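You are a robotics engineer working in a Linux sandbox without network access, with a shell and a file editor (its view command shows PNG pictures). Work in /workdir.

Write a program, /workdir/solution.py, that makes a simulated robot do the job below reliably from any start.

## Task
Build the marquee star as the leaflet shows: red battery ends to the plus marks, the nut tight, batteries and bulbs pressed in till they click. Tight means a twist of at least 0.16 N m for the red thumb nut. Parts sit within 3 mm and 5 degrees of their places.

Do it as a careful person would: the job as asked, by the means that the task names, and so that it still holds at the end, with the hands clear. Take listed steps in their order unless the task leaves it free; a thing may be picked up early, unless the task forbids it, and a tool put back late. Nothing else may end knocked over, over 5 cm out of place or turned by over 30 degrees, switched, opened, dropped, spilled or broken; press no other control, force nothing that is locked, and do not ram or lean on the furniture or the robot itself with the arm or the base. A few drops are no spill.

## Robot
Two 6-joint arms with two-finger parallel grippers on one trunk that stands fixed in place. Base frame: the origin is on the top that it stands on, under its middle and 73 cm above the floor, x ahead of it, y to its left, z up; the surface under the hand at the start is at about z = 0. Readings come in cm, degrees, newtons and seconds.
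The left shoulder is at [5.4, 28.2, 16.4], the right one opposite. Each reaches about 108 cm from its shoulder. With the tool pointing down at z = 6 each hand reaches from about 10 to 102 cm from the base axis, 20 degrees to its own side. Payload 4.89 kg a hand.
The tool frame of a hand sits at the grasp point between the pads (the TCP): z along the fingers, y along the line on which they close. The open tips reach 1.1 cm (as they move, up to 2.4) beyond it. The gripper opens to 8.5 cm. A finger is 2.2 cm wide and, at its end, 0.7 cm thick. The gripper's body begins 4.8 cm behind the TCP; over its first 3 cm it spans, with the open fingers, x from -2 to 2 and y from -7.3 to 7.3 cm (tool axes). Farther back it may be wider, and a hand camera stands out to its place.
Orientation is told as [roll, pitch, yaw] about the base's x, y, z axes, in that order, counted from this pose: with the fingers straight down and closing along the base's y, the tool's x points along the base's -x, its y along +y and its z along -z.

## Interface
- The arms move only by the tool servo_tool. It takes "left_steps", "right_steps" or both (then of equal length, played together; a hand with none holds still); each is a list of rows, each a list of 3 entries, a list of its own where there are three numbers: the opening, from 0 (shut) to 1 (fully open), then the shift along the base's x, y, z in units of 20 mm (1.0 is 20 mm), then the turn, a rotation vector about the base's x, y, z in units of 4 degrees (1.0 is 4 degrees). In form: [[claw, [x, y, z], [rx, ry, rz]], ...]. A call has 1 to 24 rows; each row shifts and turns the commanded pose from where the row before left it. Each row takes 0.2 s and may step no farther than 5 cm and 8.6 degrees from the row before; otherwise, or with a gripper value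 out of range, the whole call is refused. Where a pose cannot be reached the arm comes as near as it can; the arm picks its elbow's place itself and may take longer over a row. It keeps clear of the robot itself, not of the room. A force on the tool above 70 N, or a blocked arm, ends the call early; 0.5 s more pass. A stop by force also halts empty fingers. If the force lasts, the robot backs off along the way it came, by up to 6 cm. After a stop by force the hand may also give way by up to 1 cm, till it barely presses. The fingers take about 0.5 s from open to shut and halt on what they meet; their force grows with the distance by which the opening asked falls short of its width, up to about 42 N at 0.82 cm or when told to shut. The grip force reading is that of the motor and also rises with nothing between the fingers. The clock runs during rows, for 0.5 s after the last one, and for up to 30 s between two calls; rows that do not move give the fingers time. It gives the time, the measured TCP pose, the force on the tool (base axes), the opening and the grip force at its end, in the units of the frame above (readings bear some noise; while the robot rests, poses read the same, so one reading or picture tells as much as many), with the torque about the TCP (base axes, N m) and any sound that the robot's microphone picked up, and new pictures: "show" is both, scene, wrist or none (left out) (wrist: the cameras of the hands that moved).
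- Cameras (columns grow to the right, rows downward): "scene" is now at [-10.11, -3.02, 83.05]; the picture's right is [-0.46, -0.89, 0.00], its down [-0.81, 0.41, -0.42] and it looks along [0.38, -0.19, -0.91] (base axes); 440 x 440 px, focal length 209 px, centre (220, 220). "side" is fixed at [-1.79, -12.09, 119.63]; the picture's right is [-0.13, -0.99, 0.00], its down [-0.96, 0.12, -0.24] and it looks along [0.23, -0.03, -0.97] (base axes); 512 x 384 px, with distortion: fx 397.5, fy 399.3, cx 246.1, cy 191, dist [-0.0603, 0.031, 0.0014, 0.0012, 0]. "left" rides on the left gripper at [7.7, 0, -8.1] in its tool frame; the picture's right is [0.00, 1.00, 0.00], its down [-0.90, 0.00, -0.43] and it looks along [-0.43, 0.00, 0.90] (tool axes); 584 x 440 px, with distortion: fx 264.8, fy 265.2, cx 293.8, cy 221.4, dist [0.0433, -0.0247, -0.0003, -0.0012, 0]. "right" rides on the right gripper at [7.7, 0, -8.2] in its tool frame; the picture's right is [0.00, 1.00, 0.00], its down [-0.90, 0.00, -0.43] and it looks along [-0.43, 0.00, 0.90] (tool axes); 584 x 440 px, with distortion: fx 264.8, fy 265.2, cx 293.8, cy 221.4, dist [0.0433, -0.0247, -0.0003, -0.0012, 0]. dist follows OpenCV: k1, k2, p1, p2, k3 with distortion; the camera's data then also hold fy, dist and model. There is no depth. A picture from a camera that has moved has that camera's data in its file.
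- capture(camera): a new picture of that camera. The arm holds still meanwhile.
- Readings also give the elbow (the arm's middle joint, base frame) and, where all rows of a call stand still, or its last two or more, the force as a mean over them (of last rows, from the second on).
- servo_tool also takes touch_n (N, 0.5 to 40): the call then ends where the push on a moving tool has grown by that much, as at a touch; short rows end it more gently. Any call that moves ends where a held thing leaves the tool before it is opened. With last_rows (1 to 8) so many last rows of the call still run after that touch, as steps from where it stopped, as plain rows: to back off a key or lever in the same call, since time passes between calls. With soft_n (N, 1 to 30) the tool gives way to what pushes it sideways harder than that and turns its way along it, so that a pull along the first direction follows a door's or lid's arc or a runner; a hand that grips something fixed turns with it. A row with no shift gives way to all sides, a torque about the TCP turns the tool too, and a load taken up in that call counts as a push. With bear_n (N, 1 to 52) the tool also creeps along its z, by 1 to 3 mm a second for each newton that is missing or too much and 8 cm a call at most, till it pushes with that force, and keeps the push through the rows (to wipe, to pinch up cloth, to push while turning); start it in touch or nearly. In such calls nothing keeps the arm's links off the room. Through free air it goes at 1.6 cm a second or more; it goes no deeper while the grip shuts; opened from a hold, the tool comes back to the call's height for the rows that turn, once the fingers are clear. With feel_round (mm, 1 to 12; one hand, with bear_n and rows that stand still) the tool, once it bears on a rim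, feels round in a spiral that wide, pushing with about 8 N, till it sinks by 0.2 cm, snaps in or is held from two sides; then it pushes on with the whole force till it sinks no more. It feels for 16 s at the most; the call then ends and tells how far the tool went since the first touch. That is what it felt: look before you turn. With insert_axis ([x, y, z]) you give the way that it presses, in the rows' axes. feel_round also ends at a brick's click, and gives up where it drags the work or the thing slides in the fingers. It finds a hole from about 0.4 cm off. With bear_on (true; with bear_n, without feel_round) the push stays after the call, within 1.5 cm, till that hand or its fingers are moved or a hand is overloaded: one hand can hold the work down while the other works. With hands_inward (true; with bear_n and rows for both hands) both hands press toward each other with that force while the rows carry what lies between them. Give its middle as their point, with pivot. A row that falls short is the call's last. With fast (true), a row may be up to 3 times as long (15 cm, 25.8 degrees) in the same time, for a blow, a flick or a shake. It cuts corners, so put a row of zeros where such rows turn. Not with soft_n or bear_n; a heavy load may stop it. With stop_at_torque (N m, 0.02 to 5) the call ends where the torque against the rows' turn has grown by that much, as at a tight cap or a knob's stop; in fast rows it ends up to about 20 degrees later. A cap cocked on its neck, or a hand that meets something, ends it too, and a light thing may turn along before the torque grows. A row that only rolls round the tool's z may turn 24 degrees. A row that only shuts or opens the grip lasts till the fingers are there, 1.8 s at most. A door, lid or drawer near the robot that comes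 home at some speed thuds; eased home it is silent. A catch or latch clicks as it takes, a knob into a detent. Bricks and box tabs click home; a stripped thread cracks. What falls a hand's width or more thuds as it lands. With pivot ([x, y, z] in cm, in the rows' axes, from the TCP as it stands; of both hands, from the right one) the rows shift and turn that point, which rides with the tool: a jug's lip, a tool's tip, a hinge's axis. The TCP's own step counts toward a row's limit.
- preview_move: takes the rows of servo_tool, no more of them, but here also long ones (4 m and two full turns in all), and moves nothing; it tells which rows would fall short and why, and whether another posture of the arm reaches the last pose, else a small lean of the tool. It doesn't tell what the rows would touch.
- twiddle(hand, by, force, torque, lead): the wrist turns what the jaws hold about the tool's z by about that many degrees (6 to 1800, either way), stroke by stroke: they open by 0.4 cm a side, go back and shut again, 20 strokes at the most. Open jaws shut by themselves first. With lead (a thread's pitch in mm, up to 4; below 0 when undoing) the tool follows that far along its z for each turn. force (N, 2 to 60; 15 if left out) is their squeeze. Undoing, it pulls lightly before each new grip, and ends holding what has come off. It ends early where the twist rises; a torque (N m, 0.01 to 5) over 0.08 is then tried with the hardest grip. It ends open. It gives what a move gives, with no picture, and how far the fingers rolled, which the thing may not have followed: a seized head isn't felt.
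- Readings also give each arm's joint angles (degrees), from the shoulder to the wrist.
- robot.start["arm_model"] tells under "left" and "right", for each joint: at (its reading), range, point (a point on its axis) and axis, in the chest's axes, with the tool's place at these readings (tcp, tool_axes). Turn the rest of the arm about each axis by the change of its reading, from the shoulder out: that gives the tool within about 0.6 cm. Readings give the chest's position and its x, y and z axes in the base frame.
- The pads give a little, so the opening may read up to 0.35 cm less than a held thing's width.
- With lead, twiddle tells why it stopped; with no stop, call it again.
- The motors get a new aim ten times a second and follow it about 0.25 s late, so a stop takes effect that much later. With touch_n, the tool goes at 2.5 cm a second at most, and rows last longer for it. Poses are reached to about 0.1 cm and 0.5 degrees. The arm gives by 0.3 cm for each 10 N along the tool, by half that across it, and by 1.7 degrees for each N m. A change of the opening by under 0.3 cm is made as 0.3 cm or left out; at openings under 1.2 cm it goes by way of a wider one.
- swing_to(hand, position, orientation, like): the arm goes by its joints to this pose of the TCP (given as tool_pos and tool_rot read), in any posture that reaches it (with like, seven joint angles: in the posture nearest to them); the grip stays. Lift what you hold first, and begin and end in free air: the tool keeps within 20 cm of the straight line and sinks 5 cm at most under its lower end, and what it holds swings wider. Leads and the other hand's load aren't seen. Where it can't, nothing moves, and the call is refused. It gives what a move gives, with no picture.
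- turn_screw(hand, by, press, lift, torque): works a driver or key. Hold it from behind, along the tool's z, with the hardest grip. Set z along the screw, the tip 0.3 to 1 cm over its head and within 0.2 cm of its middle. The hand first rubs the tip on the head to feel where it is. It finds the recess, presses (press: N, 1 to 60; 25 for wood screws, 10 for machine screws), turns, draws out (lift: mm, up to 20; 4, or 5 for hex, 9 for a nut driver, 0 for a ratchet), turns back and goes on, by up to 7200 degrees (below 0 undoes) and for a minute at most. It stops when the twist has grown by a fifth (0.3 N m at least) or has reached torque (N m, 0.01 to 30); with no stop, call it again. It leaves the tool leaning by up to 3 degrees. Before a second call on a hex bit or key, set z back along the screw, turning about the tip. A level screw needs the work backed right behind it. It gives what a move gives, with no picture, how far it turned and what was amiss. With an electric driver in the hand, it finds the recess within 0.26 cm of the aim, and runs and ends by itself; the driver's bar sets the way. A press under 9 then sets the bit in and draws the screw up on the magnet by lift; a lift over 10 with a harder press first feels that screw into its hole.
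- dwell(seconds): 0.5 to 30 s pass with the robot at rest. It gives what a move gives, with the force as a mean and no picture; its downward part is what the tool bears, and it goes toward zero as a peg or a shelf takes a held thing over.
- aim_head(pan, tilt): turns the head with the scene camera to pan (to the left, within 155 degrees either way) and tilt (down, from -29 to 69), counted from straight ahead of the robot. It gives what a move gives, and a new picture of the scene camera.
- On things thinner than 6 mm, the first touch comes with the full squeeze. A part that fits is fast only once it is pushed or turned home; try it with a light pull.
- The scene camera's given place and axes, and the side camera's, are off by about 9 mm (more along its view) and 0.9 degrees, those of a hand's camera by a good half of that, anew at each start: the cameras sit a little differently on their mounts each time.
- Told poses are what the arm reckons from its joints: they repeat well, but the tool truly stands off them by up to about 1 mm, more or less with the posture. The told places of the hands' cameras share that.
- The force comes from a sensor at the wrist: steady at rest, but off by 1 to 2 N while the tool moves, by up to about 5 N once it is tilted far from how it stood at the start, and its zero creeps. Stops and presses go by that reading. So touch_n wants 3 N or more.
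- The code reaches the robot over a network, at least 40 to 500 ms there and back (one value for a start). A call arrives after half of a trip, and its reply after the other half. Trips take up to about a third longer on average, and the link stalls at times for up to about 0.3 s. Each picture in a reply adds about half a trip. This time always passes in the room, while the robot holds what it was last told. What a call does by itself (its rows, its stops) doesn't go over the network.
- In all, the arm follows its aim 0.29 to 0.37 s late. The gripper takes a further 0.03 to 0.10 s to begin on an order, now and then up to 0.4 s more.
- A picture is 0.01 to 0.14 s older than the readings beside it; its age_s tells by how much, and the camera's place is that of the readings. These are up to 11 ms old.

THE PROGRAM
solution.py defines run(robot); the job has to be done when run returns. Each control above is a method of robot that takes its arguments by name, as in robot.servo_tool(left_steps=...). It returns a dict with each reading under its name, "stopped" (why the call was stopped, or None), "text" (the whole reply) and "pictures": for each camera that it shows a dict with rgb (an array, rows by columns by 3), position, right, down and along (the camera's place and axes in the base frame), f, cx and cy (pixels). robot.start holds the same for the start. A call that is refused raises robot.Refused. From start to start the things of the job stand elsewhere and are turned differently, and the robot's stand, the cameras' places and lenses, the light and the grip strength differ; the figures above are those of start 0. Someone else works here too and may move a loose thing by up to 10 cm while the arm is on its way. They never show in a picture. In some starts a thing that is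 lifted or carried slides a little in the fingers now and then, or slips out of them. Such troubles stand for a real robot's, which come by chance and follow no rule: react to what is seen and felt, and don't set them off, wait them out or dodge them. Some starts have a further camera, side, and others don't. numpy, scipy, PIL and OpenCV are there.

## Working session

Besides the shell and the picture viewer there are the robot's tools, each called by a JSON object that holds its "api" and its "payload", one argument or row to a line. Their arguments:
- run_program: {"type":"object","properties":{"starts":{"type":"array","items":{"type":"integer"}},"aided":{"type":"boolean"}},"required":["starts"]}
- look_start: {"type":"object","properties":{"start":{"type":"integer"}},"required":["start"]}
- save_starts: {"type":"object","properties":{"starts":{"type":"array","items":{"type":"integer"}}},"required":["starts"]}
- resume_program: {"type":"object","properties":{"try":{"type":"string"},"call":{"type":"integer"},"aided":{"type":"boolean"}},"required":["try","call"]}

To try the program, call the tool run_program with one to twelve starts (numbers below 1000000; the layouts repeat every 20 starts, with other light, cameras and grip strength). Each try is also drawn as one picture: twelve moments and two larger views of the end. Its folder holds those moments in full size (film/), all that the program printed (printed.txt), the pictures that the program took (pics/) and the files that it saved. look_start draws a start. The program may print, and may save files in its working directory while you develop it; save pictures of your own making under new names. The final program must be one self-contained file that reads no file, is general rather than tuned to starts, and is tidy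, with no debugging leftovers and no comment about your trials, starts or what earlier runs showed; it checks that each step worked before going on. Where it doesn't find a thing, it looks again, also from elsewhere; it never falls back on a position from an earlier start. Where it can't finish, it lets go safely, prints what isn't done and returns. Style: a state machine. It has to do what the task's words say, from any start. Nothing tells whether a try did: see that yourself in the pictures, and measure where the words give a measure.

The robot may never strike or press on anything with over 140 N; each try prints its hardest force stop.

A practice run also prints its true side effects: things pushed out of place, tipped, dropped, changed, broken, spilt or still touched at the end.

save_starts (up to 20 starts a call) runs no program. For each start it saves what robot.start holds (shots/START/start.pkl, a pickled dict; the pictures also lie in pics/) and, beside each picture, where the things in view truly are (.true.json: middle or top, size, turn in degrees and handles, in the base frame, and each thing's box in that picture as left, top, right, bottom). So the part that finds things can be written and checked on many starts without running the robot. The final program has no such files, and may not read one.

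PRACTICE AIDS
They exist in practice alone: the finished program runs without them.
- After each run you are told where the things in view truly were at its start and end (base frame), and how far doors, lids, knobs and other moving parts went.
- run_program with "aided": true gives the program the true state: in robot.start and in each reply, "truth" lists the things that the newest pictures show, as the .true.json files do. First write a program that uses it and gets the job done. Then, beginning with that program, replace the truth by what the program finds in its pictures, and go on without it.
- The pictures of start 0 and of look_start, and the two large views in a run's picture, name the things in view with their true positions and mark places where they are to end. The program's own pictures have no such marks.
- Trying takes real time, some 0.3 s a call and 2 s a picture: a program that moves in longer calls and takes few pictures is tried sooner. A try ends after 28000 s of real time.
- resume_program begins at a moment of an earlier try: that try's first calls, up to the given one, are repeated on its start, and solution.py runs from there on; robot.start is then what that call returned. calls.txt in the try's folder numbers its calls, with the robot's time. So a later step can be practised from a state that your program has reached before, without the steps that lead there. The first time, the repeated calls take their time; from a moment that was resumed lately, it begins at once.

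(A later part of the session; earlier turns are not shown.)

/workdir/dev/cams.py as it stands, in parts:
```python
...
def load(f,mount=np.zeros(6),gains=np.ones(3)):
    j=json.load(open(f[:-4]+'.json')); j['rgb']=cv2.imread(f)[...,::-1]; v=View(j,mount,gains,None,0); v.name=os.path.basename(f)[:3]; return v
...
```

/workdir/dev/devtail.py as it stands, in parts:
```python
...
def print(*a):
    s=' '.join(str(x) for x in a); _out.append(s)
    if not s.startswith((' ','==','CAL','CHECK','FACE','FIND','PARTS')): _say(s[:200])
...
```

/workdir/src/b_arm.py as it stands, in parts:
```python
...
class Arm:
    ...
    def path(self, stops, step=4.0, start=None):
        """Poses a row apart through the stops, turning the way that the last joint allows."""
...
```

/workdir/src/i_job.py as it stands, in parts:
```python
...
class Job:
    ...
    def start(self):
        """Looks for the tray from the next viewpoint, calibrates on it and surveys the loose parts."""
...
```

```bash
cd /workdir; python - <<'E'
import pickle,glob,os
for d in sorted(glob.glob('shots/*'),key=lambda s:int(s.split('/')[1]) if s.split('/')[1].isdigit() else -1):
    f=d+'/start.pkl'
    if not os.path.exists(f): continue
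    s=pickle.load(open(f,'rb'))
    print(d.split('/')[1], s['left_tool_pos'], s['left_tool_rot'], s['left_joint angles'] if 'left_joint angles' in s else [k for k in s], '|', s['right_tool_pos'], s['right_joint angles'] if 'right_joint angles' in s else '', s.get('chest position'))
E
```

```text
0 [62.55, 25.94, 31.84] [-0.1, 0.0, 0.1] [2.6, 11.0, 0.0, 82.1, 93.1, 89.9, 2.7] | [49.62, -26.18, 29.09] [3.2, -6.0, 0.0, 103.8, 97.9, 90.0, 3.1] [0.01, 0.01, 16.39]
1 [49.53, 43.2, 30.05] [0.0, 0.0, 0.0] [-19.5, -10.2, 0.0, 106.1, 95.8, 90.0, -19.5] | [47.42, -2.67, 29.67] [30.0, 8.9, 0.0, 87.7, 96.7, 90.0, 30.0] [-0.01, 0.02, 16.39]
2 [54.23, 14.78, 35.03] [0.0, -0.1, 0.1] [15.5, 6.1, 0.0, 83.1, 89.3, 90.0, 15.5] | [52.28, -20.37, 35.55] [9.9, 0.2, 0.0, 88.6, 88.7, 90.0, 9.8] [0.01, -0.01, 16.39]
3 [52.24, 20.71, 33.24] [-0.1, 0.0, 0.1] [9.4, -0.1, 0.0, 92.3, 92.2, 89.9, 9.5] | [51.83, -21.41, 26.57] [8.7, 0.1, 0.0, 101.8, 101.9, 90.0, 8.7] [0.01, 0.01, 16.41]
4 [49.23, 33.97, 35.46] [0.0, 0.0, 0.0] [-7.2, -9.9, 0.0, 97.8, 88.0, 90.0, -7.2] | [55.41, -8.74, 27.55] [21.0, 12.7, 0.0, 86.3, 99.0, 90.0, 21.0] [0.01, -0.01, 16.39]
5 [39.1, 46.63, 26.49] [0.0, 0.1, -0.1] [-31.5, -25.5, 0.0, 121.5, 95.9, 90.1, -31.6] | [47.43, 0.58, 32.49] [32.7, 11.8, 0.0, 80.1, 91.9, 89.9, 32.6] [-0.01, 0.0, 16.39]
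6 [60.2, 22.01, 30.78] [0.1, 0.0, 0.0] [6.9, 9.7, 0.0, 85.2, 94.9, 90.1, 6.9] | [56.12, -20.12, 35.67] [9.4, 5.2, 0.0, 83.1, 88.3, 90.0, 9.5] [0.01, 0.0, 16.39]
7 [55.8, 56.02, 27.51] [0.0, 0.0, 0.0] [-30.7, 1.9, 0.0, 98.6, 100.5, 90.0, -30.7] | [55.73, -6.84, 31.39] [22.6, 13.9, 0.0, 79.1, 93.1, 90.0, 22.5] [0.01, 0.0, 16.39]
8 [55.75, 5.86, 30.21] [0.1, 0.0, 0.0] [23.5, 15.0, 0.0, 79.5, 94.4, 90.1, 23.5] | [53.24, -45.64, 28.71] [-20.9, -4.5, 0.0, 103.2, 98.7, 90.0, -20.8] [0.01, 0.01, 16.39]
9 [48.84, 27.56, 35.38] [0.0, 0.0, 0.0] [1.4, -8.1, 0.0, 96.5, 88.4, 90.0, 1.4] | [52.42, -19.93, 27.16] [10.3, 1.5, 0.0, 99.5, 101.1, 90.0, 10.2] [0.01, -0.01, 16.39]
10 [52.65, 29.93, 35.71] [0.0, 0.0, 0.0] [-1.6, -3.9, 0.0, 92.3, 88.4, 90.0, -1.6] | [56.94, -19.0, 35.86] [10.4, 6.8, 0.0, 81.0, 87.9, 90.0, 10.4] [0.0, -0.01, 16.41]
11 [51.59, 34.85, 29.36] [0.0, 0.1, 0.0] [-8.0, -6.3, 0.0, 103.7, 97.3, 90.0, -8.0] | [55.28, -9.69, 26.03] [20.1, 12.1, 0.0, 89.2, 101.4, 90.0, 20.1] [0.0, 0.01, 16.42]
12 [56.86, 32.33, 28.14] [0.0, 0.0, 0.0] [-4.2, 1.8, 0.0, 97.8, 99.6, 90.0, -4.2] | [46.74, -8.57, 34.54] [24.7, 2.3, 0.0, 87.9, 90.3, 90.0, 24.7] [0.01, -0.01, 16.39]
13 [49.78, 42.62, 33.44] [0.0, 0.0, 0.1] [-18.7, -10.2, 0.0, 101.1, 90.9, 90.0, -18.5] | [58.28, -13.5, 30.22] [15.6, 12.2, 0.0, 83.0, 95.2, 90.0, 15.5] [-0.0, -0.0, 16.4]
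14 [62.38, 39.91, 25.64] [0.0, 0.0, 0.0] [-11.6, 8.9, 0.0, 93.7, 102.6, 90.0, -11.6] | [54.68, -12.42, 25.1] [17.7, 9.7, 0.0, 93.5, 103.3, 90.0, 17.7] [-0.01, 0.01, 16.39]
15 [62.02, 44.79, 27.91] [0.1, 0.0, 0.0] [-16.6, 7.8, 0.0, 91.6, 99.4, 90.1, -16.6] | [56.01, -3.21, 27.98] [25.6, 17.7, 0.0, 79.2, 96.9, 90.0, 25.6] [0.0, 0.0, 16.39]
16 [55.13, 10.43, 29.32] [0.0, 0.0, 0.1] [19.5, 10.7, 0.0, 86.0, 96.8, 90.0, 19.5] | [59.04, -28.6, 35.2] [0.0, 5.2, 0.0, 83.8, 89.0, 90.0, 0.0] [-0.01, -0.01, 16.39]
17 [61.79, 42.67, 34.16] [0.0, -0.1, 0.0] [-14.6, 6.7, 0.0, 83.7, 90.4, 89.9, -14.6] | [55.34, -9.37, 31.76] [20.4, 11.5, 0.0, 81.6, 93.1, 90.0, 20.4] [-0.01, -0.0, 16.39]
18 [47.91, 29.22, 35.03] [0.0, -0.1, 0.1] [-0.8, -10.2, 0.0, 98.7, 88.7, 90.0, -0.8] | [54.21, -14.58, 29.76] [15.6, 6.6, 0.0, 90.2, 96.9, 90.0, 15.6] [0.01, 0.0, 16.4]
19 [54.39, 13.78, 25.93] [0.1, 0.1, -0.2] [16.4, 8.3, 0.0, 93.9, 102.1, 90.1, 16.3] | [48.76, -27.81, 35.73] [1.0, -8.3, 0.0, 96.2, 87.9, 90.0, 1.1] [-0.0, 0.01, 16.42]
300 [50.25, 24.95, 35.83] [0.0, 0.1, 0.0] [4.7, -5.0, 0.0, 93.1, 88.1, 90.0, 4.7] | [56.54, -18.25, 34.05] [11.2, 6.8, 0.0, 83.7, 90.4, 89.9, 11.3] [0.0, 0.01, 16.4]
301 [44.86, 46.75, 29.56] [-0.2, -0.3, -0.2] [-27.1, -17.0, 0.0, 111.8, 95.0, 89.7, -27.3] | [47.49, 0.15, 29.07] [32.4, 11.8, 0.0, 85.2, 97.1, 90.0, 32.4] [0.0, -0.0, 16.41]
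302 [52.29, 20.39, 28.11] [0.0, 0.0, 0.1] [9.8, 0.9, 0.0, 98.8, 99.6, 90.0, 9.9] | [57.21, -25.77, 25.3] [3.1, 5.3, 0.0, 98.3, 103.6, 90.0, 3.1] [0.0, 0.0, 16.37]
303 [67.3, 28.51, 25.88] [0.1, 0.0, 0.1] [0.1, 17.5, 0.0, 82.6, 100.1, 90.1, 0.2] | [60.46, -23.63, 30.91] [5.2, 9.2, 0.0, 85.5, 94.7, 90.0, 5.2] [0.02, -0.01, 16.4]
304 [52.95, 47.38, 27.78] [0.0, 0.0, 0.0] [-23.0, -4.4, 0.0, 104.4, 100.0, 90.0, -23.0] | [47.45, -2.8, 29.19] [29.9, 8.9, 0.0, 88.5, 97.5, 90.1, 29.8] [0.01, 0.0, 16.4]
305 [45.11, 46.39, 26.06] [0.0, -0.1, 0.1] [-26.3, -15.8, 0.0, 116.1, 100.3, 90.0, -26.2] | [47.21, 4.78, 25.25] [36.2, 17.0, 0.0, 84.2, 101.2, 90.0, 36.2] [0.01, 0.0, 16.39]
306 [52.34, 29.98, 34.05] [0.0, 0.0, 0.0] [-1.7, -4.4, 0.0, 95.1, 90.7, 90.0, -1.7] | [59.46, -20.36, 34.87] [8.6, 9.4, 0.0, 79.5, 88.9, 90.0, 8.6] [0.01, -0.01, 16.38]
307 [52.75, 41.53, 31.12] [0.0, 0.0, 0.0] [-16.1, -5.7, 0.0, 100.7, 94.9, 90.0, -16.1] | [47.44, -0.66, 25.81] [31.7, 11.7, 0.0, 90.2, 101.9, 90.0, 31.6] [-0.02, 0.01, 16.4]
308 [54.9, 11.67, 25.26] [-0.1, 0.0, 0.0] [18.3, 10.4, 0.0, 92.4, 102.9, 89.9, 18.3] | [56.38, -44.21, 28.25] [-17.9, -0.1, 0.0, 99.5, 99.4, 90.0, -17.9] [-0.0, -0.01, 16.4]
309 [51.5, 34.72, 27.44] [0.0, 0.0, 0.1] [-7.8, -6.1, 0.0, 106.4, 100.4, 90.0, -7.8] | [54.96, -11.21, 29.16] [18.7, 9.9, 0.0, 87.3, 97.3, 89.9, 18.7] [0.0, -0.01, 16.41]
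310 [46.79, 30.86, 32.76] [0.0, 0.0, -0.1] [-3.2, -12.3, 0.0, 103.7, 91.4, 90.0, -3.3] | [58.84, -18.42, 26.04] [10.6, 10.7, 0.0, 91.0, 101.8, 90.0, 10.7] [-0.01, -0.01, 16.38]
311 [47.79, 29.43, 35.73] [0.0, 0.0, 0.0] [-1.2, -10.4, 0.0, 97.8, 87.5, 90.0, -1.2] | [54.64, -12.66, 35.33] [17.4, 8.1, 0.0, 80.3, 88.4, 90.0, 17.4] [-0.01, -0.0, 16.4]
312 [55.5, 37.37, 29.94] [0.0, 0.0, 0.1] [-10.3, -1.4, 0.0, 98.4, 97.0, 90.0, -10.2] | [53.79, -15.99, 35.05] [14.3, 4.8, 0.0, 84.5, 89.3, 90.0, 14.3] [0.0, 0.02, 16.4]
313 [59.37, 49.84, 31.1] [-0.1, 0.0, 0.1] [-22.8, 4.3, 0.0, 90.8, 95.1, 89.9, -22.7] | [55.34, -9.17, 33.6] [20.6, 11.6, 0.0, 78.8, 90.3, 90.0, 20.6] [0.03, 0.02, 16.41]
314 [49.29, 43.83, 30.37] [0.0, -0.1, 0.0] [-20.4, -10.6, 0.0, 105.9, 95.3, 90.0, -20.5] | [56.05, -2.95, 33.76] [25.8, 17.6, 0.0, 70.9, 88.6, 90.0, 25.8] [-0.02, 0.03, 16.4]
315 [55.78, 43.09, 25.28] [-0.1, 0.0, 0.1] [-16.9, -0.1, 0.0, 104.0, 103.8, 89.9, -16.8] | [46.71, -8.48, 35.05] [24.7, 2.4, 0.0, 87.0, 89.4, 90.0, 24.7] [0.01, -0.01, 16.39]
316 [53.1, 18.18, 31.96] [0.0, 0.0, 0.0] [12.1, 2.6, 0.0, 91.3, 94.0, 90.0, 12.1] | [55.04, -27.5, 35.1] [1.3, 0.2, 0.0, 89.2, 89.4, 90.0, 1.3] [0.0, 0.0, 16.41]
317 [49.25, 42.07, 29.22] [0.0, 0.0, 0.1] [-18.1, -10.6, 0.0, 107.5, 96.9, 90.0, -18.1] | [55.5, -8.11, 29.88] [21.4, 12.8, 0.0, 82.7, 95.6, 89.9, 21.5] [-0.02, 0.0, 16.4]
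318 [59.54, 35.61, 28.02] [0.1, 0.1, -0.1] [-7.5, 4.9, 0.0, 94.7, 99.4, 90.1, -7.7] | [53.72, -16.12, 27.36] [14.2, 5.5, 0.0, 95.0, 100.5, 90.0, 14.2] [0.0, 0.03, 16.4]
319 [52.67, 19.28, 26.58] [0.0, 0.0, 0.0] [11.0, 2.4, 0.0, 99.5, 101.9, 90.0, 11.0] | [52.32, -28.78, 35.29] [-0.3, -4.0, 0.0, 92.9, 89.0, 90.0, -0.3] [0.01, -0.0, 16.39]
320 [53.56, 16.75, 27.02] [0.0, 0.0, 0.0] [13.6, 5.0, 0.0, 96.1, 101.0, 90.0, 13.6] | [50.08, -25.32, 26.75] [4.2, -4.4, 0.0, 105.9, 101.5, 90.0, 4.2] [0.01, -0.01, 16.39]
321 [52.41, 57.9, 28.92] [0.0, -0.1, -0.1] [-34.8, -2.2, 0.0, 100.6, 98.5, 90.0, -34.8] | [47.48, 2.17, 26.28] [34.0, 14.4, 0.0, 86.0, 100.4, 90.0, 34.1] [0.0, -0.02, 16.39]
322 [58.75, 29.07, 31.01] [0.0, 0.1, 0.0] [-0.5, 4.9, 0.0, 90.2, 95.1, 90.0, -0.5] | [61.45, -28.99, 28.62] [-0.4, 8.9, 0.0, 89.2, 98.0, 90.0, -0.4] [-0.01, 0.0, 16.41]
323 [55.88, 24.01, 32.45] [0.0, 0.0, 0.0] [5.2, 2.9, 0.0, 90.3, 93.2, 90.0, 5.2] | [52.5, -19.64, 28.49] [10.6, 1.5, 0.0, 97.5, 99.0, 89.9, 10.6] [0.01, 0.0, 16.41]
324 [51.37, 35.92, 35.05] [0.0, -0.1, 0.0] [-9.4, -7.4, 0.0, 96.4, 89.1, 90.0, -9.4] | [47.43, -1.86, 35.62] [30.7, 9.4, 0.0, 78.4, 87.8, 90.0, 30.7] [0.02, -0.0, 16.41]
325 [44.23, 42.46, 31.78] [0.0, 0.1, 0.0] [-21.2, -18.3, 0.0, 109.4, 91.0, 90.0, -21.2] | [38.5, 5.13, 29.29] [41.9, 9.2, 0.0, 88.0, 97.1, 90.0, 41.9] [-0.0, -0.01, 16.39]
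326 [56.08, 28.95, 25.35] [0.0, 0.0, 0.0] [-0.4, 2.6, 0.0, 101.2, 103.7, 90.0, -0.4] | [62.33, -28.53, 30.83] [0.1, 9.8, 0.0, 84.9, 94.8, 90.0, 0.0] [-0.01, -0.01, 16.4]
327 [49.93, 47.41, 33.28] [0.0, 0.0, 0.1] [-24.6, -9.5, 0.0, 100.7, 91.2, 90.0, -24.5] | [38.81, -1.16, 35.8] [36.4, 2.0, 0.0, 86.4, 88.4, 90.0, 36.4] [0.01, 0.0, 16.41]
328 [55.91, 4.49, 25.56] [0.0, 0.0, 0.0] [24.5, 17.1, 0.0, 83.6, 100.7, 90.0, 24.6] | [47.94, -42.9, 35.08] [-19.9, -12.8, 0.0, 100.7, 87.9, 90.0, -19.9] [0.01, -0.0, 16.41]
329 [61.26, 29.01, 31.91] [0.0, -0.1, 0.0] [-0.4, 8.1, 0.0, 85.3, 93.5, 90.0, -0.4] | [55.04, -10.83, 32.03] [19.1, 10.0, 0.0, 83.0, 93.0, 90.0, 19.1] [-0.01, 0.01, 16.41]
330 [51.68, 30.42, 25.95] [-0.1, -0.1, 0.0] [-2.3, -4.1, 0.0, 106.9, 102.8, 89.9, -2.4] | [55.37, -9.03, 34.32] [20.7, 11.6, 0.0, 77.7, 89.4, 90.0, 20.8] [-0.0, 0.0, 16.4]
331 [59.3, 44.25, 29.06] [0.0, 0.0, 0.1] [-17.0, 3.9, 0.0, 94.2, 98.1, 90.0, -16.9] | [55.66, -7.16, 27.88] [22.3, 14.1, 0.0, 84.0, 98.1, 90.0, 22.3] [-0.01, -0.01, 16.4]
332 [57.79, 33.91, 31.63] [0.0, 0.0, 0.0] [-5.9, 2.1, 0.0, 92.3, 94.4, 90.0, -5.9] | [55.7, -6.6, 27.19] [22.8, 14.7, 0.0, 84.3, 99.0, 90.0, 22.7] [0.0, 0.0, 16.41]
333 [58.12, 34.82, 31.49] [0.0, 0.0, 0.0] [-6.9, 2.4, 0.0, 92.2, 94.7, 90.0, -6.9] | [55.6, -7.62, 34.06] [21.9, 13.1, 0.0, 76.2, 89.4, 90.0, 21.9] [0.01, 0.02, 16.4]
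334 [51.05, 46.73, 32.95] [0.0, 0.0, 0.0] [-23.2, -8.0, 0.0, 99.9, 91.9, 90.0, -23.2] | [55.38, -8.91, 30.59] [20.8, 11.9, 0.0, 82.7, 94.8, 89.9, 20.8] [-0.0, 0.01, 16.41]
335 [53.69, 34.16, 35.3] [0.0, 0.0, 0.0] [-6.8, -3.7, 0.0, 92.7, 89.0, 90.0, -6.8] | [55.05, -10.75, 27.56] [19.2, 10.7, 0.0, 88.7, 99.4, 90.0, 19.2] [0.0, 0.0, 16.41]
336 [53.39, 17.26, 27.85] [0.0, 0.0, 0.0] [13.1, 4.3, 0.0, 95.6, 99.9, 90.0, 13.1] | [46.53, -31.36, 32.07] [-4.0, -12.9, 0.0, 105.1, 92.3, 90.0, -4.0] [-0.02, 0.01, 16.39]
337 [46.19, 41.41, 31.88] [0.0, 0.0, 0.0] [-18.6, -15.4, 0.0, 107.3, 91.9, 90.0, -18.6] | [47.38, -3.26, 28.9] [29.5, 8.4, 0.0, 89.4, 97.8, 90.0, 29.5] [-0.01, 0.02, 16.42]
338 [66.11, 36.06, 26.71] [0.0, -0.1, 0.0] [-7.2, 13.9, 0.0, 86.0, 100.1, 90.0, -7.2] | [54.19, -14.52, 33.95] [15.7, 6.3, 0.0, 84.4, 90.6, 90.0, 15.7] [-0.0, -0.02, 16.42]
339 [52.84, 18.82, 27.14] [0.0, 0.0, -0.1] [11.5, 2.7, 0.0, 98.3, 101.0, 90.0, 11.4] | [63.0, -40.45, 25.81] [-12.1, 9.6, 0.0, 92.7, 102.3, 89.9, -12.0] [0.01, -0.01, 16.41]
```

View /workdir/runs/035_start317/film.png

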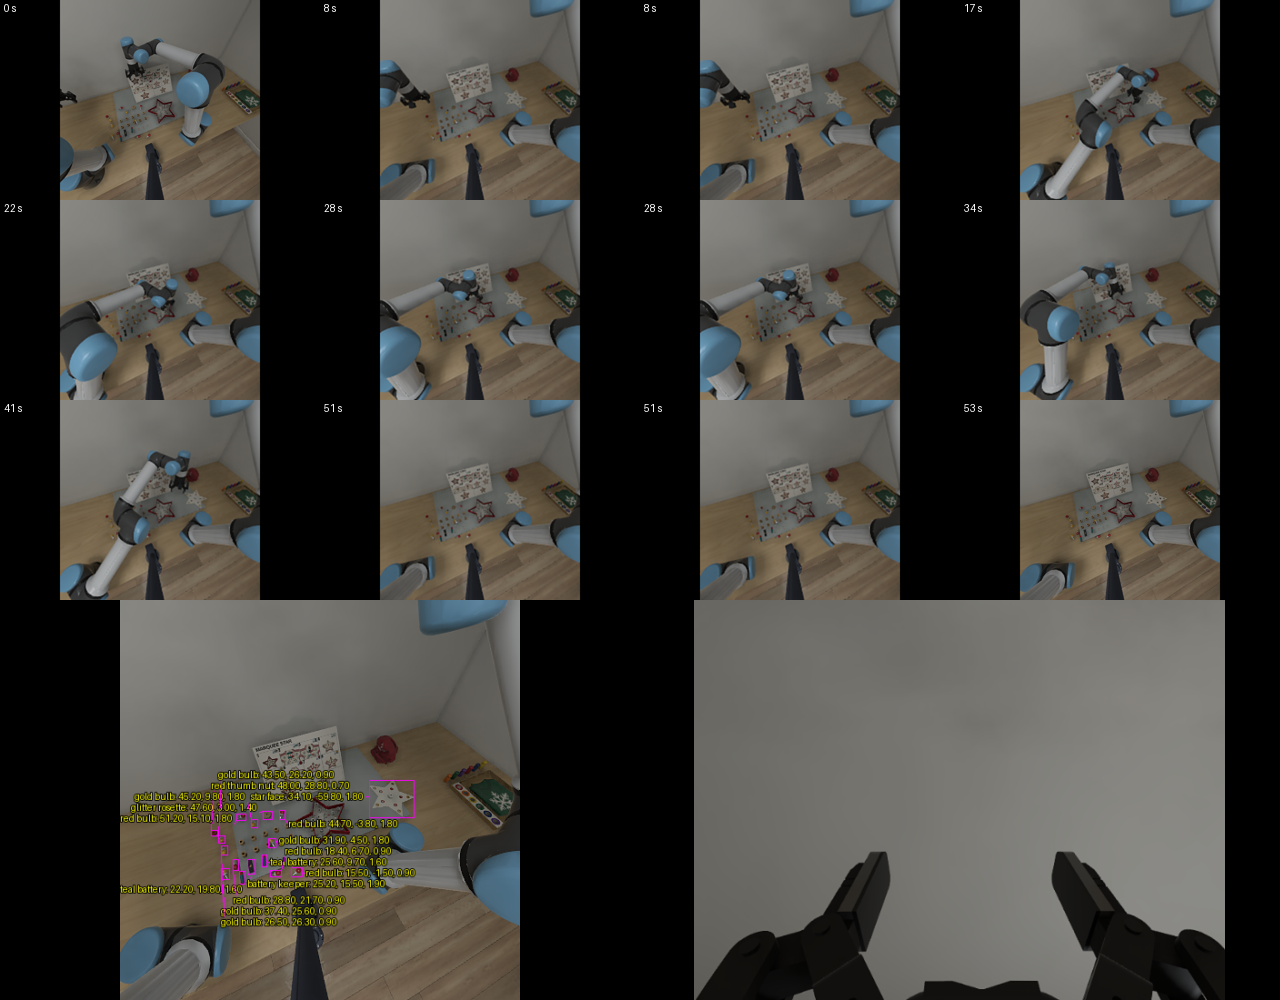

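```bash
cd /workdir; cat src/g_worker.py; cat > solution.py <<'E'
def run(robot):
    print(robot.start['text'])
E
```

```text
# ---------------------------------------------------------------- an arm at the bench

def at_height(pose, least):
    return Pose(np.r_[pose.p[:2], max(pose.p[2], least)], pose.R)


class Worker:
    """Moves an arm about the bench without touching anything, and looks, takes and lays down."""

    def __init__(self, arm, bench):
        self.arm, self.bench, self.held, self.held_width = arm, bench, None, 0.0
        self.hub = vec(38, -12 * arm.inward, 30)
        self.bad_grasps = []

    def room(self, poses, opening=None, skip=None):
        return self.bench.clearance(self.arm, poses, self.arm.opening if opening is None else opening, skip)

    def awkwardness(self, pose):
        twist = abs(self.arm.twist(pose))
        return np.inf if twist > TWIST_LIMIT else 0.1 * (twist / 180) ** 2

    def route(self, stops):
        """A clear path to the first stop, from which the arm also reaches the others; else None."""
        arm, goal = self.arm, stops[0]
        hub = Pose(self.hub, attitude(lean_and_yaw(goal.R)[1]))
        near = alike(at_height(goal, 99), at_height(arm.aim, 99), 10, 15)
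        lowest = min(max(goal.p[2], arm.aim.p[2]), 13) if near else 13
        for detour, heights in (([], (lowest, 14, 19, 26)), ([hub], (11.5, 19, 34))):
            for height in heights:
                up, over = at_height(arm.aim, height), at_height(goal, height)
                crossing = arm.path(detour + [over], 2.0, up)
                if self.bench.clearance(arm, crossing, max(arm.opening, self.held_width), held=self.held).min() > 0.8:
                    path = arm.path([up, up] + detour + [over, over, goal], 2.5 if self.held_width else 4.0)
                    if arm.can_follow(path + arm.path(stops[1:], start=goal)):
                        return path
                    break
        return None

    def go_to_first(self, options, tries=30, picture=False):
        """Goes to the first of the options (stops, thing) that is in reach and returns its thing, else None."""
        failed = []
        for stops, thing in options:
            if any(alike(stops[0], pose, 1.5, 12) for pose in failed):
                continue
            path = self.route(stops)
            if path:
                self.arm.glide(path, picture)
                return thing
            failed.append(stops[0])
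            if len(failed) >= tries:
                break
        return None

    def look(self, place, distance, yaw, offsets=(0.0,), pitch=12):
        """Views of a place from about this yaw, one for each sideways offset; none if it is out of reach."""
        options = []
        for turn in (0, -30, 30, -60, 60, -90, 90, -135, 135, 180):
            pose = looking_at(place, distance, yaw + turn, pitch)
            stops = [shifted(pose, offset * pose.R[:, 1]) for offset in offsets]
            if max(map(self.awkwardness, stops)) < 1 and self.room(stops).min() > 1.0:
                options.append((stops, stops))
        stops = self.go_to_first(options, 5, picture=True)
        views = [self.arm.view()] if stops else []
        for stop in (stops or [])[1:]:
            self.arm.move(stop, picture=True)
            views.append(self.arm.view())
        return views

    def look_closely(self, place, yaw):
        self.arm.opening = min(self.arm.opening, 4.0)
        views = self.look(place, 19, yaw, (4.5, -4.5)) or self.look(place, 26, yaw, (5.5, -5.5), 0)
        if not views:
            raise OutOfReach("the camera cannot get over the place")
        return views

    def rank(self, part, grasps, least):
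        """The grasps with room enough round the fingers, the best first."""
        grasps = [grasp for grasp in grasps if self.awkwardness(grasp.pose) < 1
                  and not any(alike(grasp.pose, pose, 0.45, 9) for pose in self.bad_grasps)]
        rooms = [self.room([grasp.pose], grasp.width + 0.4, part)[0] for grasp in grasps]
        merits = [2 * min(room, 0.45) - grasp.cost - self.awkwardness(grasp.pose) for grasp, room in zip(grasps, rooms)]
        return [grasps[k] for k in np.argsort(merits)[::-1] if rooms[k] > least]

    def take(self, part, grasps):
        """Grips the part by the first of the grasps that is in reach; returns whether one was."""
        arm = self.arm
        arm.opening = min(max(arm.opening, 3.0), 5.5)
        grasp = self.go_to_first([([shifted(g.pose, 5 * UP), g.pose], g) for g in grasps])
        if grasp is None:
            return False
        spares = (1.4, 1.0, 0.7, 0.55, 0.4)
        arm.opening = grasp.width + next((spare for spare in spares
                                          if self.room([grasp.pose], grasp.width + spare, part)[0] > 0.28), spares[-1])
        self.bad_grasps.append(grasp.pose)
        arm.move(shifted(grasp.pose, 3.2 * UP))
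        if arm.feel(grasp.pose) and arm.pose.p[2] > grasp.pose.p[2] + 0.25:
            raise Trouble(f"the fingers met something above the {part.kind}")
        self.bench.loose = [other for other in self.bench.loose if other is not part]
        arm.grip(0.0)
        if abs(arm.width + 0.1 - grasp.width) > 0.35:
            raise Trouble(f"the fingers did not close on the {part.kind} as expected")
        self.bad_grasps.clear()
        self.held, self.held_width = part.in_hand(grasp.pose), grasp.width
        self.held.centre[1] *= grasp.width != WIDTHS[part.kind]
        return True

    def hold_board(self):
        """Presses the board down with the shut fingers, at a clear spot between the star and the keeper's peg."""
        arm, tray = self.arm, self.bench.tray
        arm.opening = 0.0
        poses = [Pose(tray.to_base(vec(x, y, BOARD_TOP + tip_reach(0))), attitude(0))
                 for y, x in product(range(16, -3, -3), (-8, -11, -5))]
        poses = [pose for pose in poses if self.room([shifted(pose, 0.4 * UP)])[0] > 1.0]
        for _ in range(3):
            pose = self.go_to_first([([shifted(pose, 4 * UP), pose], pose) for pose in poses], 8)
            if pose is None:
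                break
            if arm.feel(shifted(pose, -0.7 * UP)) and arm.pose.p[2] < pose.p[2] + 0.3:
                arm.follow([arm.aim] * 4, bear_n=35, bear_on=True)
                return
            arm.rise(4.0)
            poses = [other for other in poses if norm(other.p - pose.p) > 5]
        print("the board could not be held down")

    @property
    def holding(self):
        return self.held_width > 0 and self.arm.width > 0.4 * self.held_width

    def check_hold(self):
        if not self.holding:
            raise Trouble("the part slipped out of the fingers")

    def look_in_hand(self, view):
        """Measures anew how the part sits in the fingers."""
        self.check_hold()
        expected, closing = self.held.carried(view.tool), view.tool.R[:, 1]
        sight = unit(expected.centre - view.eye)

        def unlikely(kind, centres, axes):
            shift = centres - expected.centre
            return ((shift @ closing) ** 2 + 0.02 * np.tanh(norm(shift) / 0.4)
                    + 0.06 * np.tanh((shift @ sight / 0.5) ** 2)
                    + 0.01 * (angle_between(axes, expected.axis) / 3) ** 2)

        turn = 0.05 if expected.kind in BULBS + ("battery",) else 0.0
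        part = max((fit_part(expected, [view], shift, turn, unlikely, scoring=HELD_SCORES) for shift in (0.2, 0.6)),
                   key=lambda p: p.score - unlikely(p.kind, p.centre, p.axis))
        if part.score > 0.3:
            self.held = part.in_hand(view.tool)

    def let_go(self, spare=0.8, rise=4.0):
        self.arm.grip(self.arm.width + spare)
        self.held, self.held_width = None, 0.0
        self.arm.rise(rise)

    def clear_places(self):
        """Level places with nothing near them, the handiest first."""
        things, places = self.bench.obstacles(), []
        for x, y in product(np.arange(24, 54, 2.0), np.arange(-4, 40, 2.0)):
            rim = circle(vec(x, y, 0), 4.6, 8)
            place = vec(x, y, self.bench.ground(rim[0]))
            if all(self.bench.ground(point) == place[2] for point in rim):
                free = (norm(things[:, :3] - place) - things[:, 3]).min()
                if free > 4.0:
                    places.append((norm(place - vec(40, 16, 0)) - 5 * min(free, 7), place))
        return [place for _, place in sorted(places, key=lambda entry: entry[0])]

    def layings(self):
        """Ways to lay the held part down at a clear place: best so that it is easy to take again, else anyhow."""
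        held, width, places = self.held, self.held_width, self.clear_places()
        rise = 12 if held.kind in BULBS else 90 if held.kind in DISCS else 0
        for place, heading in product(places[:6], (-40, 10, -90, 60)):
            laid = Part(held.kind, place, direction(heading, rise))
            laid.centre = place + (BODIES[held.kind][:, 3] - laid.balls[:, 2] + place[2]).max() * UP
            if not self.rank(laid, fitting_grasps(laid), 0.3):
                continue
            R = attitude(heading if held.kind in DISCS else heading - bearing(FINGERS_DOWN @ held.axis))
            R = rotation(swing(R @ held.axis, laid.axis)) @ R
            poses = [Pose(laid.centre + lift * UP - R @ held.centre, R) for lift in np.arange(0, 1.5, 0.1)]
            pose = next((pose for pose in poses if self.room([pose], width + 0.8)[0] > 0.25), None)
            if pose and self.awkwardness(pose) < 1:
                yield [shifted(pose, 6.5 * UP), pose], (pose, laid)
        for place in places[::4]:
            pose = Pose(place + (tip_reach(width) + 0.1) * UP, attitude(0))
            yield [shifted(pose, 9 * UP), pose], (pose, held.carried(pose))

    def lay_aside(self):
        found = self.go_to_first(self.layings())
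        if found is None:
            raise Trouble(f"there was no clear place for the {self.held.kind}")
        pose, laid = found
        self.check_hold()
        self.arm.feel(shifted(pose, 0.03 * UP), 3.0)
        self.let_go()
        self.bench.loose.append(laid)
```

{"api": "resume_program", "payload": {
  "try": "035_start317",
  "call": 15
}}

```text
start 317: the program ran to its end; ended at 42 s after 0 calls; force stops 0; side effects: none; picture: runs/036_start317/film.png
truly, at the start (base frame, cm): battery keeper middle [25.2, 15.5, 1.9], turned -90.0 degrees; star face middle [34.1, -59.8, 1.8], turned -60.0 degrees; glitter rosette middle [47.6, 3.0, 1.4], turned -140.0 degrees; teal battery middle [25.6, 9.7, 1.6], turned -9.0 degrees; teal battery middle [22.2, 19.8, 1.6], turned 0.0 degrees; red thumb nut middle [48.0, 28.8, 0.7], turned 132.0 degrees; red bulb middle [44.7, -3.8, 1.8], turned 91.0 degrees; red bulb middle [28.8, 21.7, 0.9], turned 49.0 degrees; red bulb middle [15.5, -1.5, 0.9], turned -111.0 degrees; red bulb middle [51.2, 15.1, 1.8], turned 44.0 degrees; red bulb middle [18.4, 6.7, 0.9], turned 169.0 degrees; gold bulb middle [45.2, 9.8, 1.8], turned 18.0 degrees; gold bulb middle [37.4, 25.6, 0.9], turned 62.0 degrees; gold bulb middle [43.5, 26.2, 0.9], turned 72.0 degrees; gold bulb middle [31.9, 4.5, 1.8], turned 157.0 degrees; gold bulb middle [26.5, 26.3, 0.9], turned 141.0 degrees
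truly, at the end (base frame, cm): battery keeper middle [25.2, 15.5, 1.9], turned -90.0 degrees; star face middle [34.1, -59.8, 1.8], turned -60.0 degrees; glitter rosette middle [47.6, 3.0, 1.4], turned -140.0 degrees; teal battery middle [25.6, 9.7, 1.6], turned -9.0 degrees; teal battery middle [22.2, 19.8, 1.6], turned 0.0 degrees; red thumb nut middle [48.0, 28.8, 0.7], turned 132.0 degrees; red bulb middle [44.7, -3.8, 1.8], turned 91.0 degrees; red bulb middle [28.8, 21.7, 0.9], turned 49.0 degrees; red bulb middle [15.5, -1.5, 0.9], turned -111.0 degrees; red bulb middle [51.2, 15.1, 1.8], turned 44.0 degrees; red bulb middle [18.4, 6.7, 0.9], turned 169.0 degrees; gold bulb middle [45.2, 9.8, 1.8], turned 18.0 degrees; gold bulb middle [37.4, 25.6, 0.9], turned 62.0 degrees; gold bulb middle [43.5, 26.2, 0.9], turned 72.0 degrees; gold bulb middle [31.9, 4.5, 1.8], turned 157.0 degrees; gold bulb middle [26.5, 26.3, 0.9], turned 141.0 degrees
t: 41.5
left_tool_pos: [32.22, -34.94, 25.37]
left_tool_rot: [-0.2, 11.6, -30.2]
left_wrist_force: [-1.1, 0.3, 0.6]
left_moment: [-0.06, -0.13, 0.03]
left_grip_width: 8.52
left_gripper_force: 0.1
left_joint angles: [59.9, 63.0, 0.0, 4.2, 57.2, 84.1, 29.2]
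left_elbow: [24.4, 8.89, 35.71]
left hand out of reach, approached as far as the arm can: row 23 (row 23: joint 3 at its end (1 is at the shoulder); short by 0.4 cm and 0.0 degrees)
right_tool_pos: [38.03, -24.05, 84.96]
right_tool_rot: [0.1, -70.0, -0.4]
right_wrist_force: [2.4, 1.5, 1.0]
right_moment: [0.05, 0.28, -0.2]
right_grip_width: 8.52
right_gripper_force: 0.2
right_joint angles: [21.5, -21.8, 0.0, 66.1, 112.9, 110.4, 7.8]
right_elbow: [-8.91, -47.1, 55.91]
left joints allow a turn about the tool's z of: [200.0, -140.0]
chest position: [-0.02, 0.0, 16.4]
chest axes: [[1.0, -0.0001, 0.0], [0.0001, 1.0, 0.0], [0.0, 0.0, 1.0]]
head pan, tilt: [-23.1, 55.5]
```

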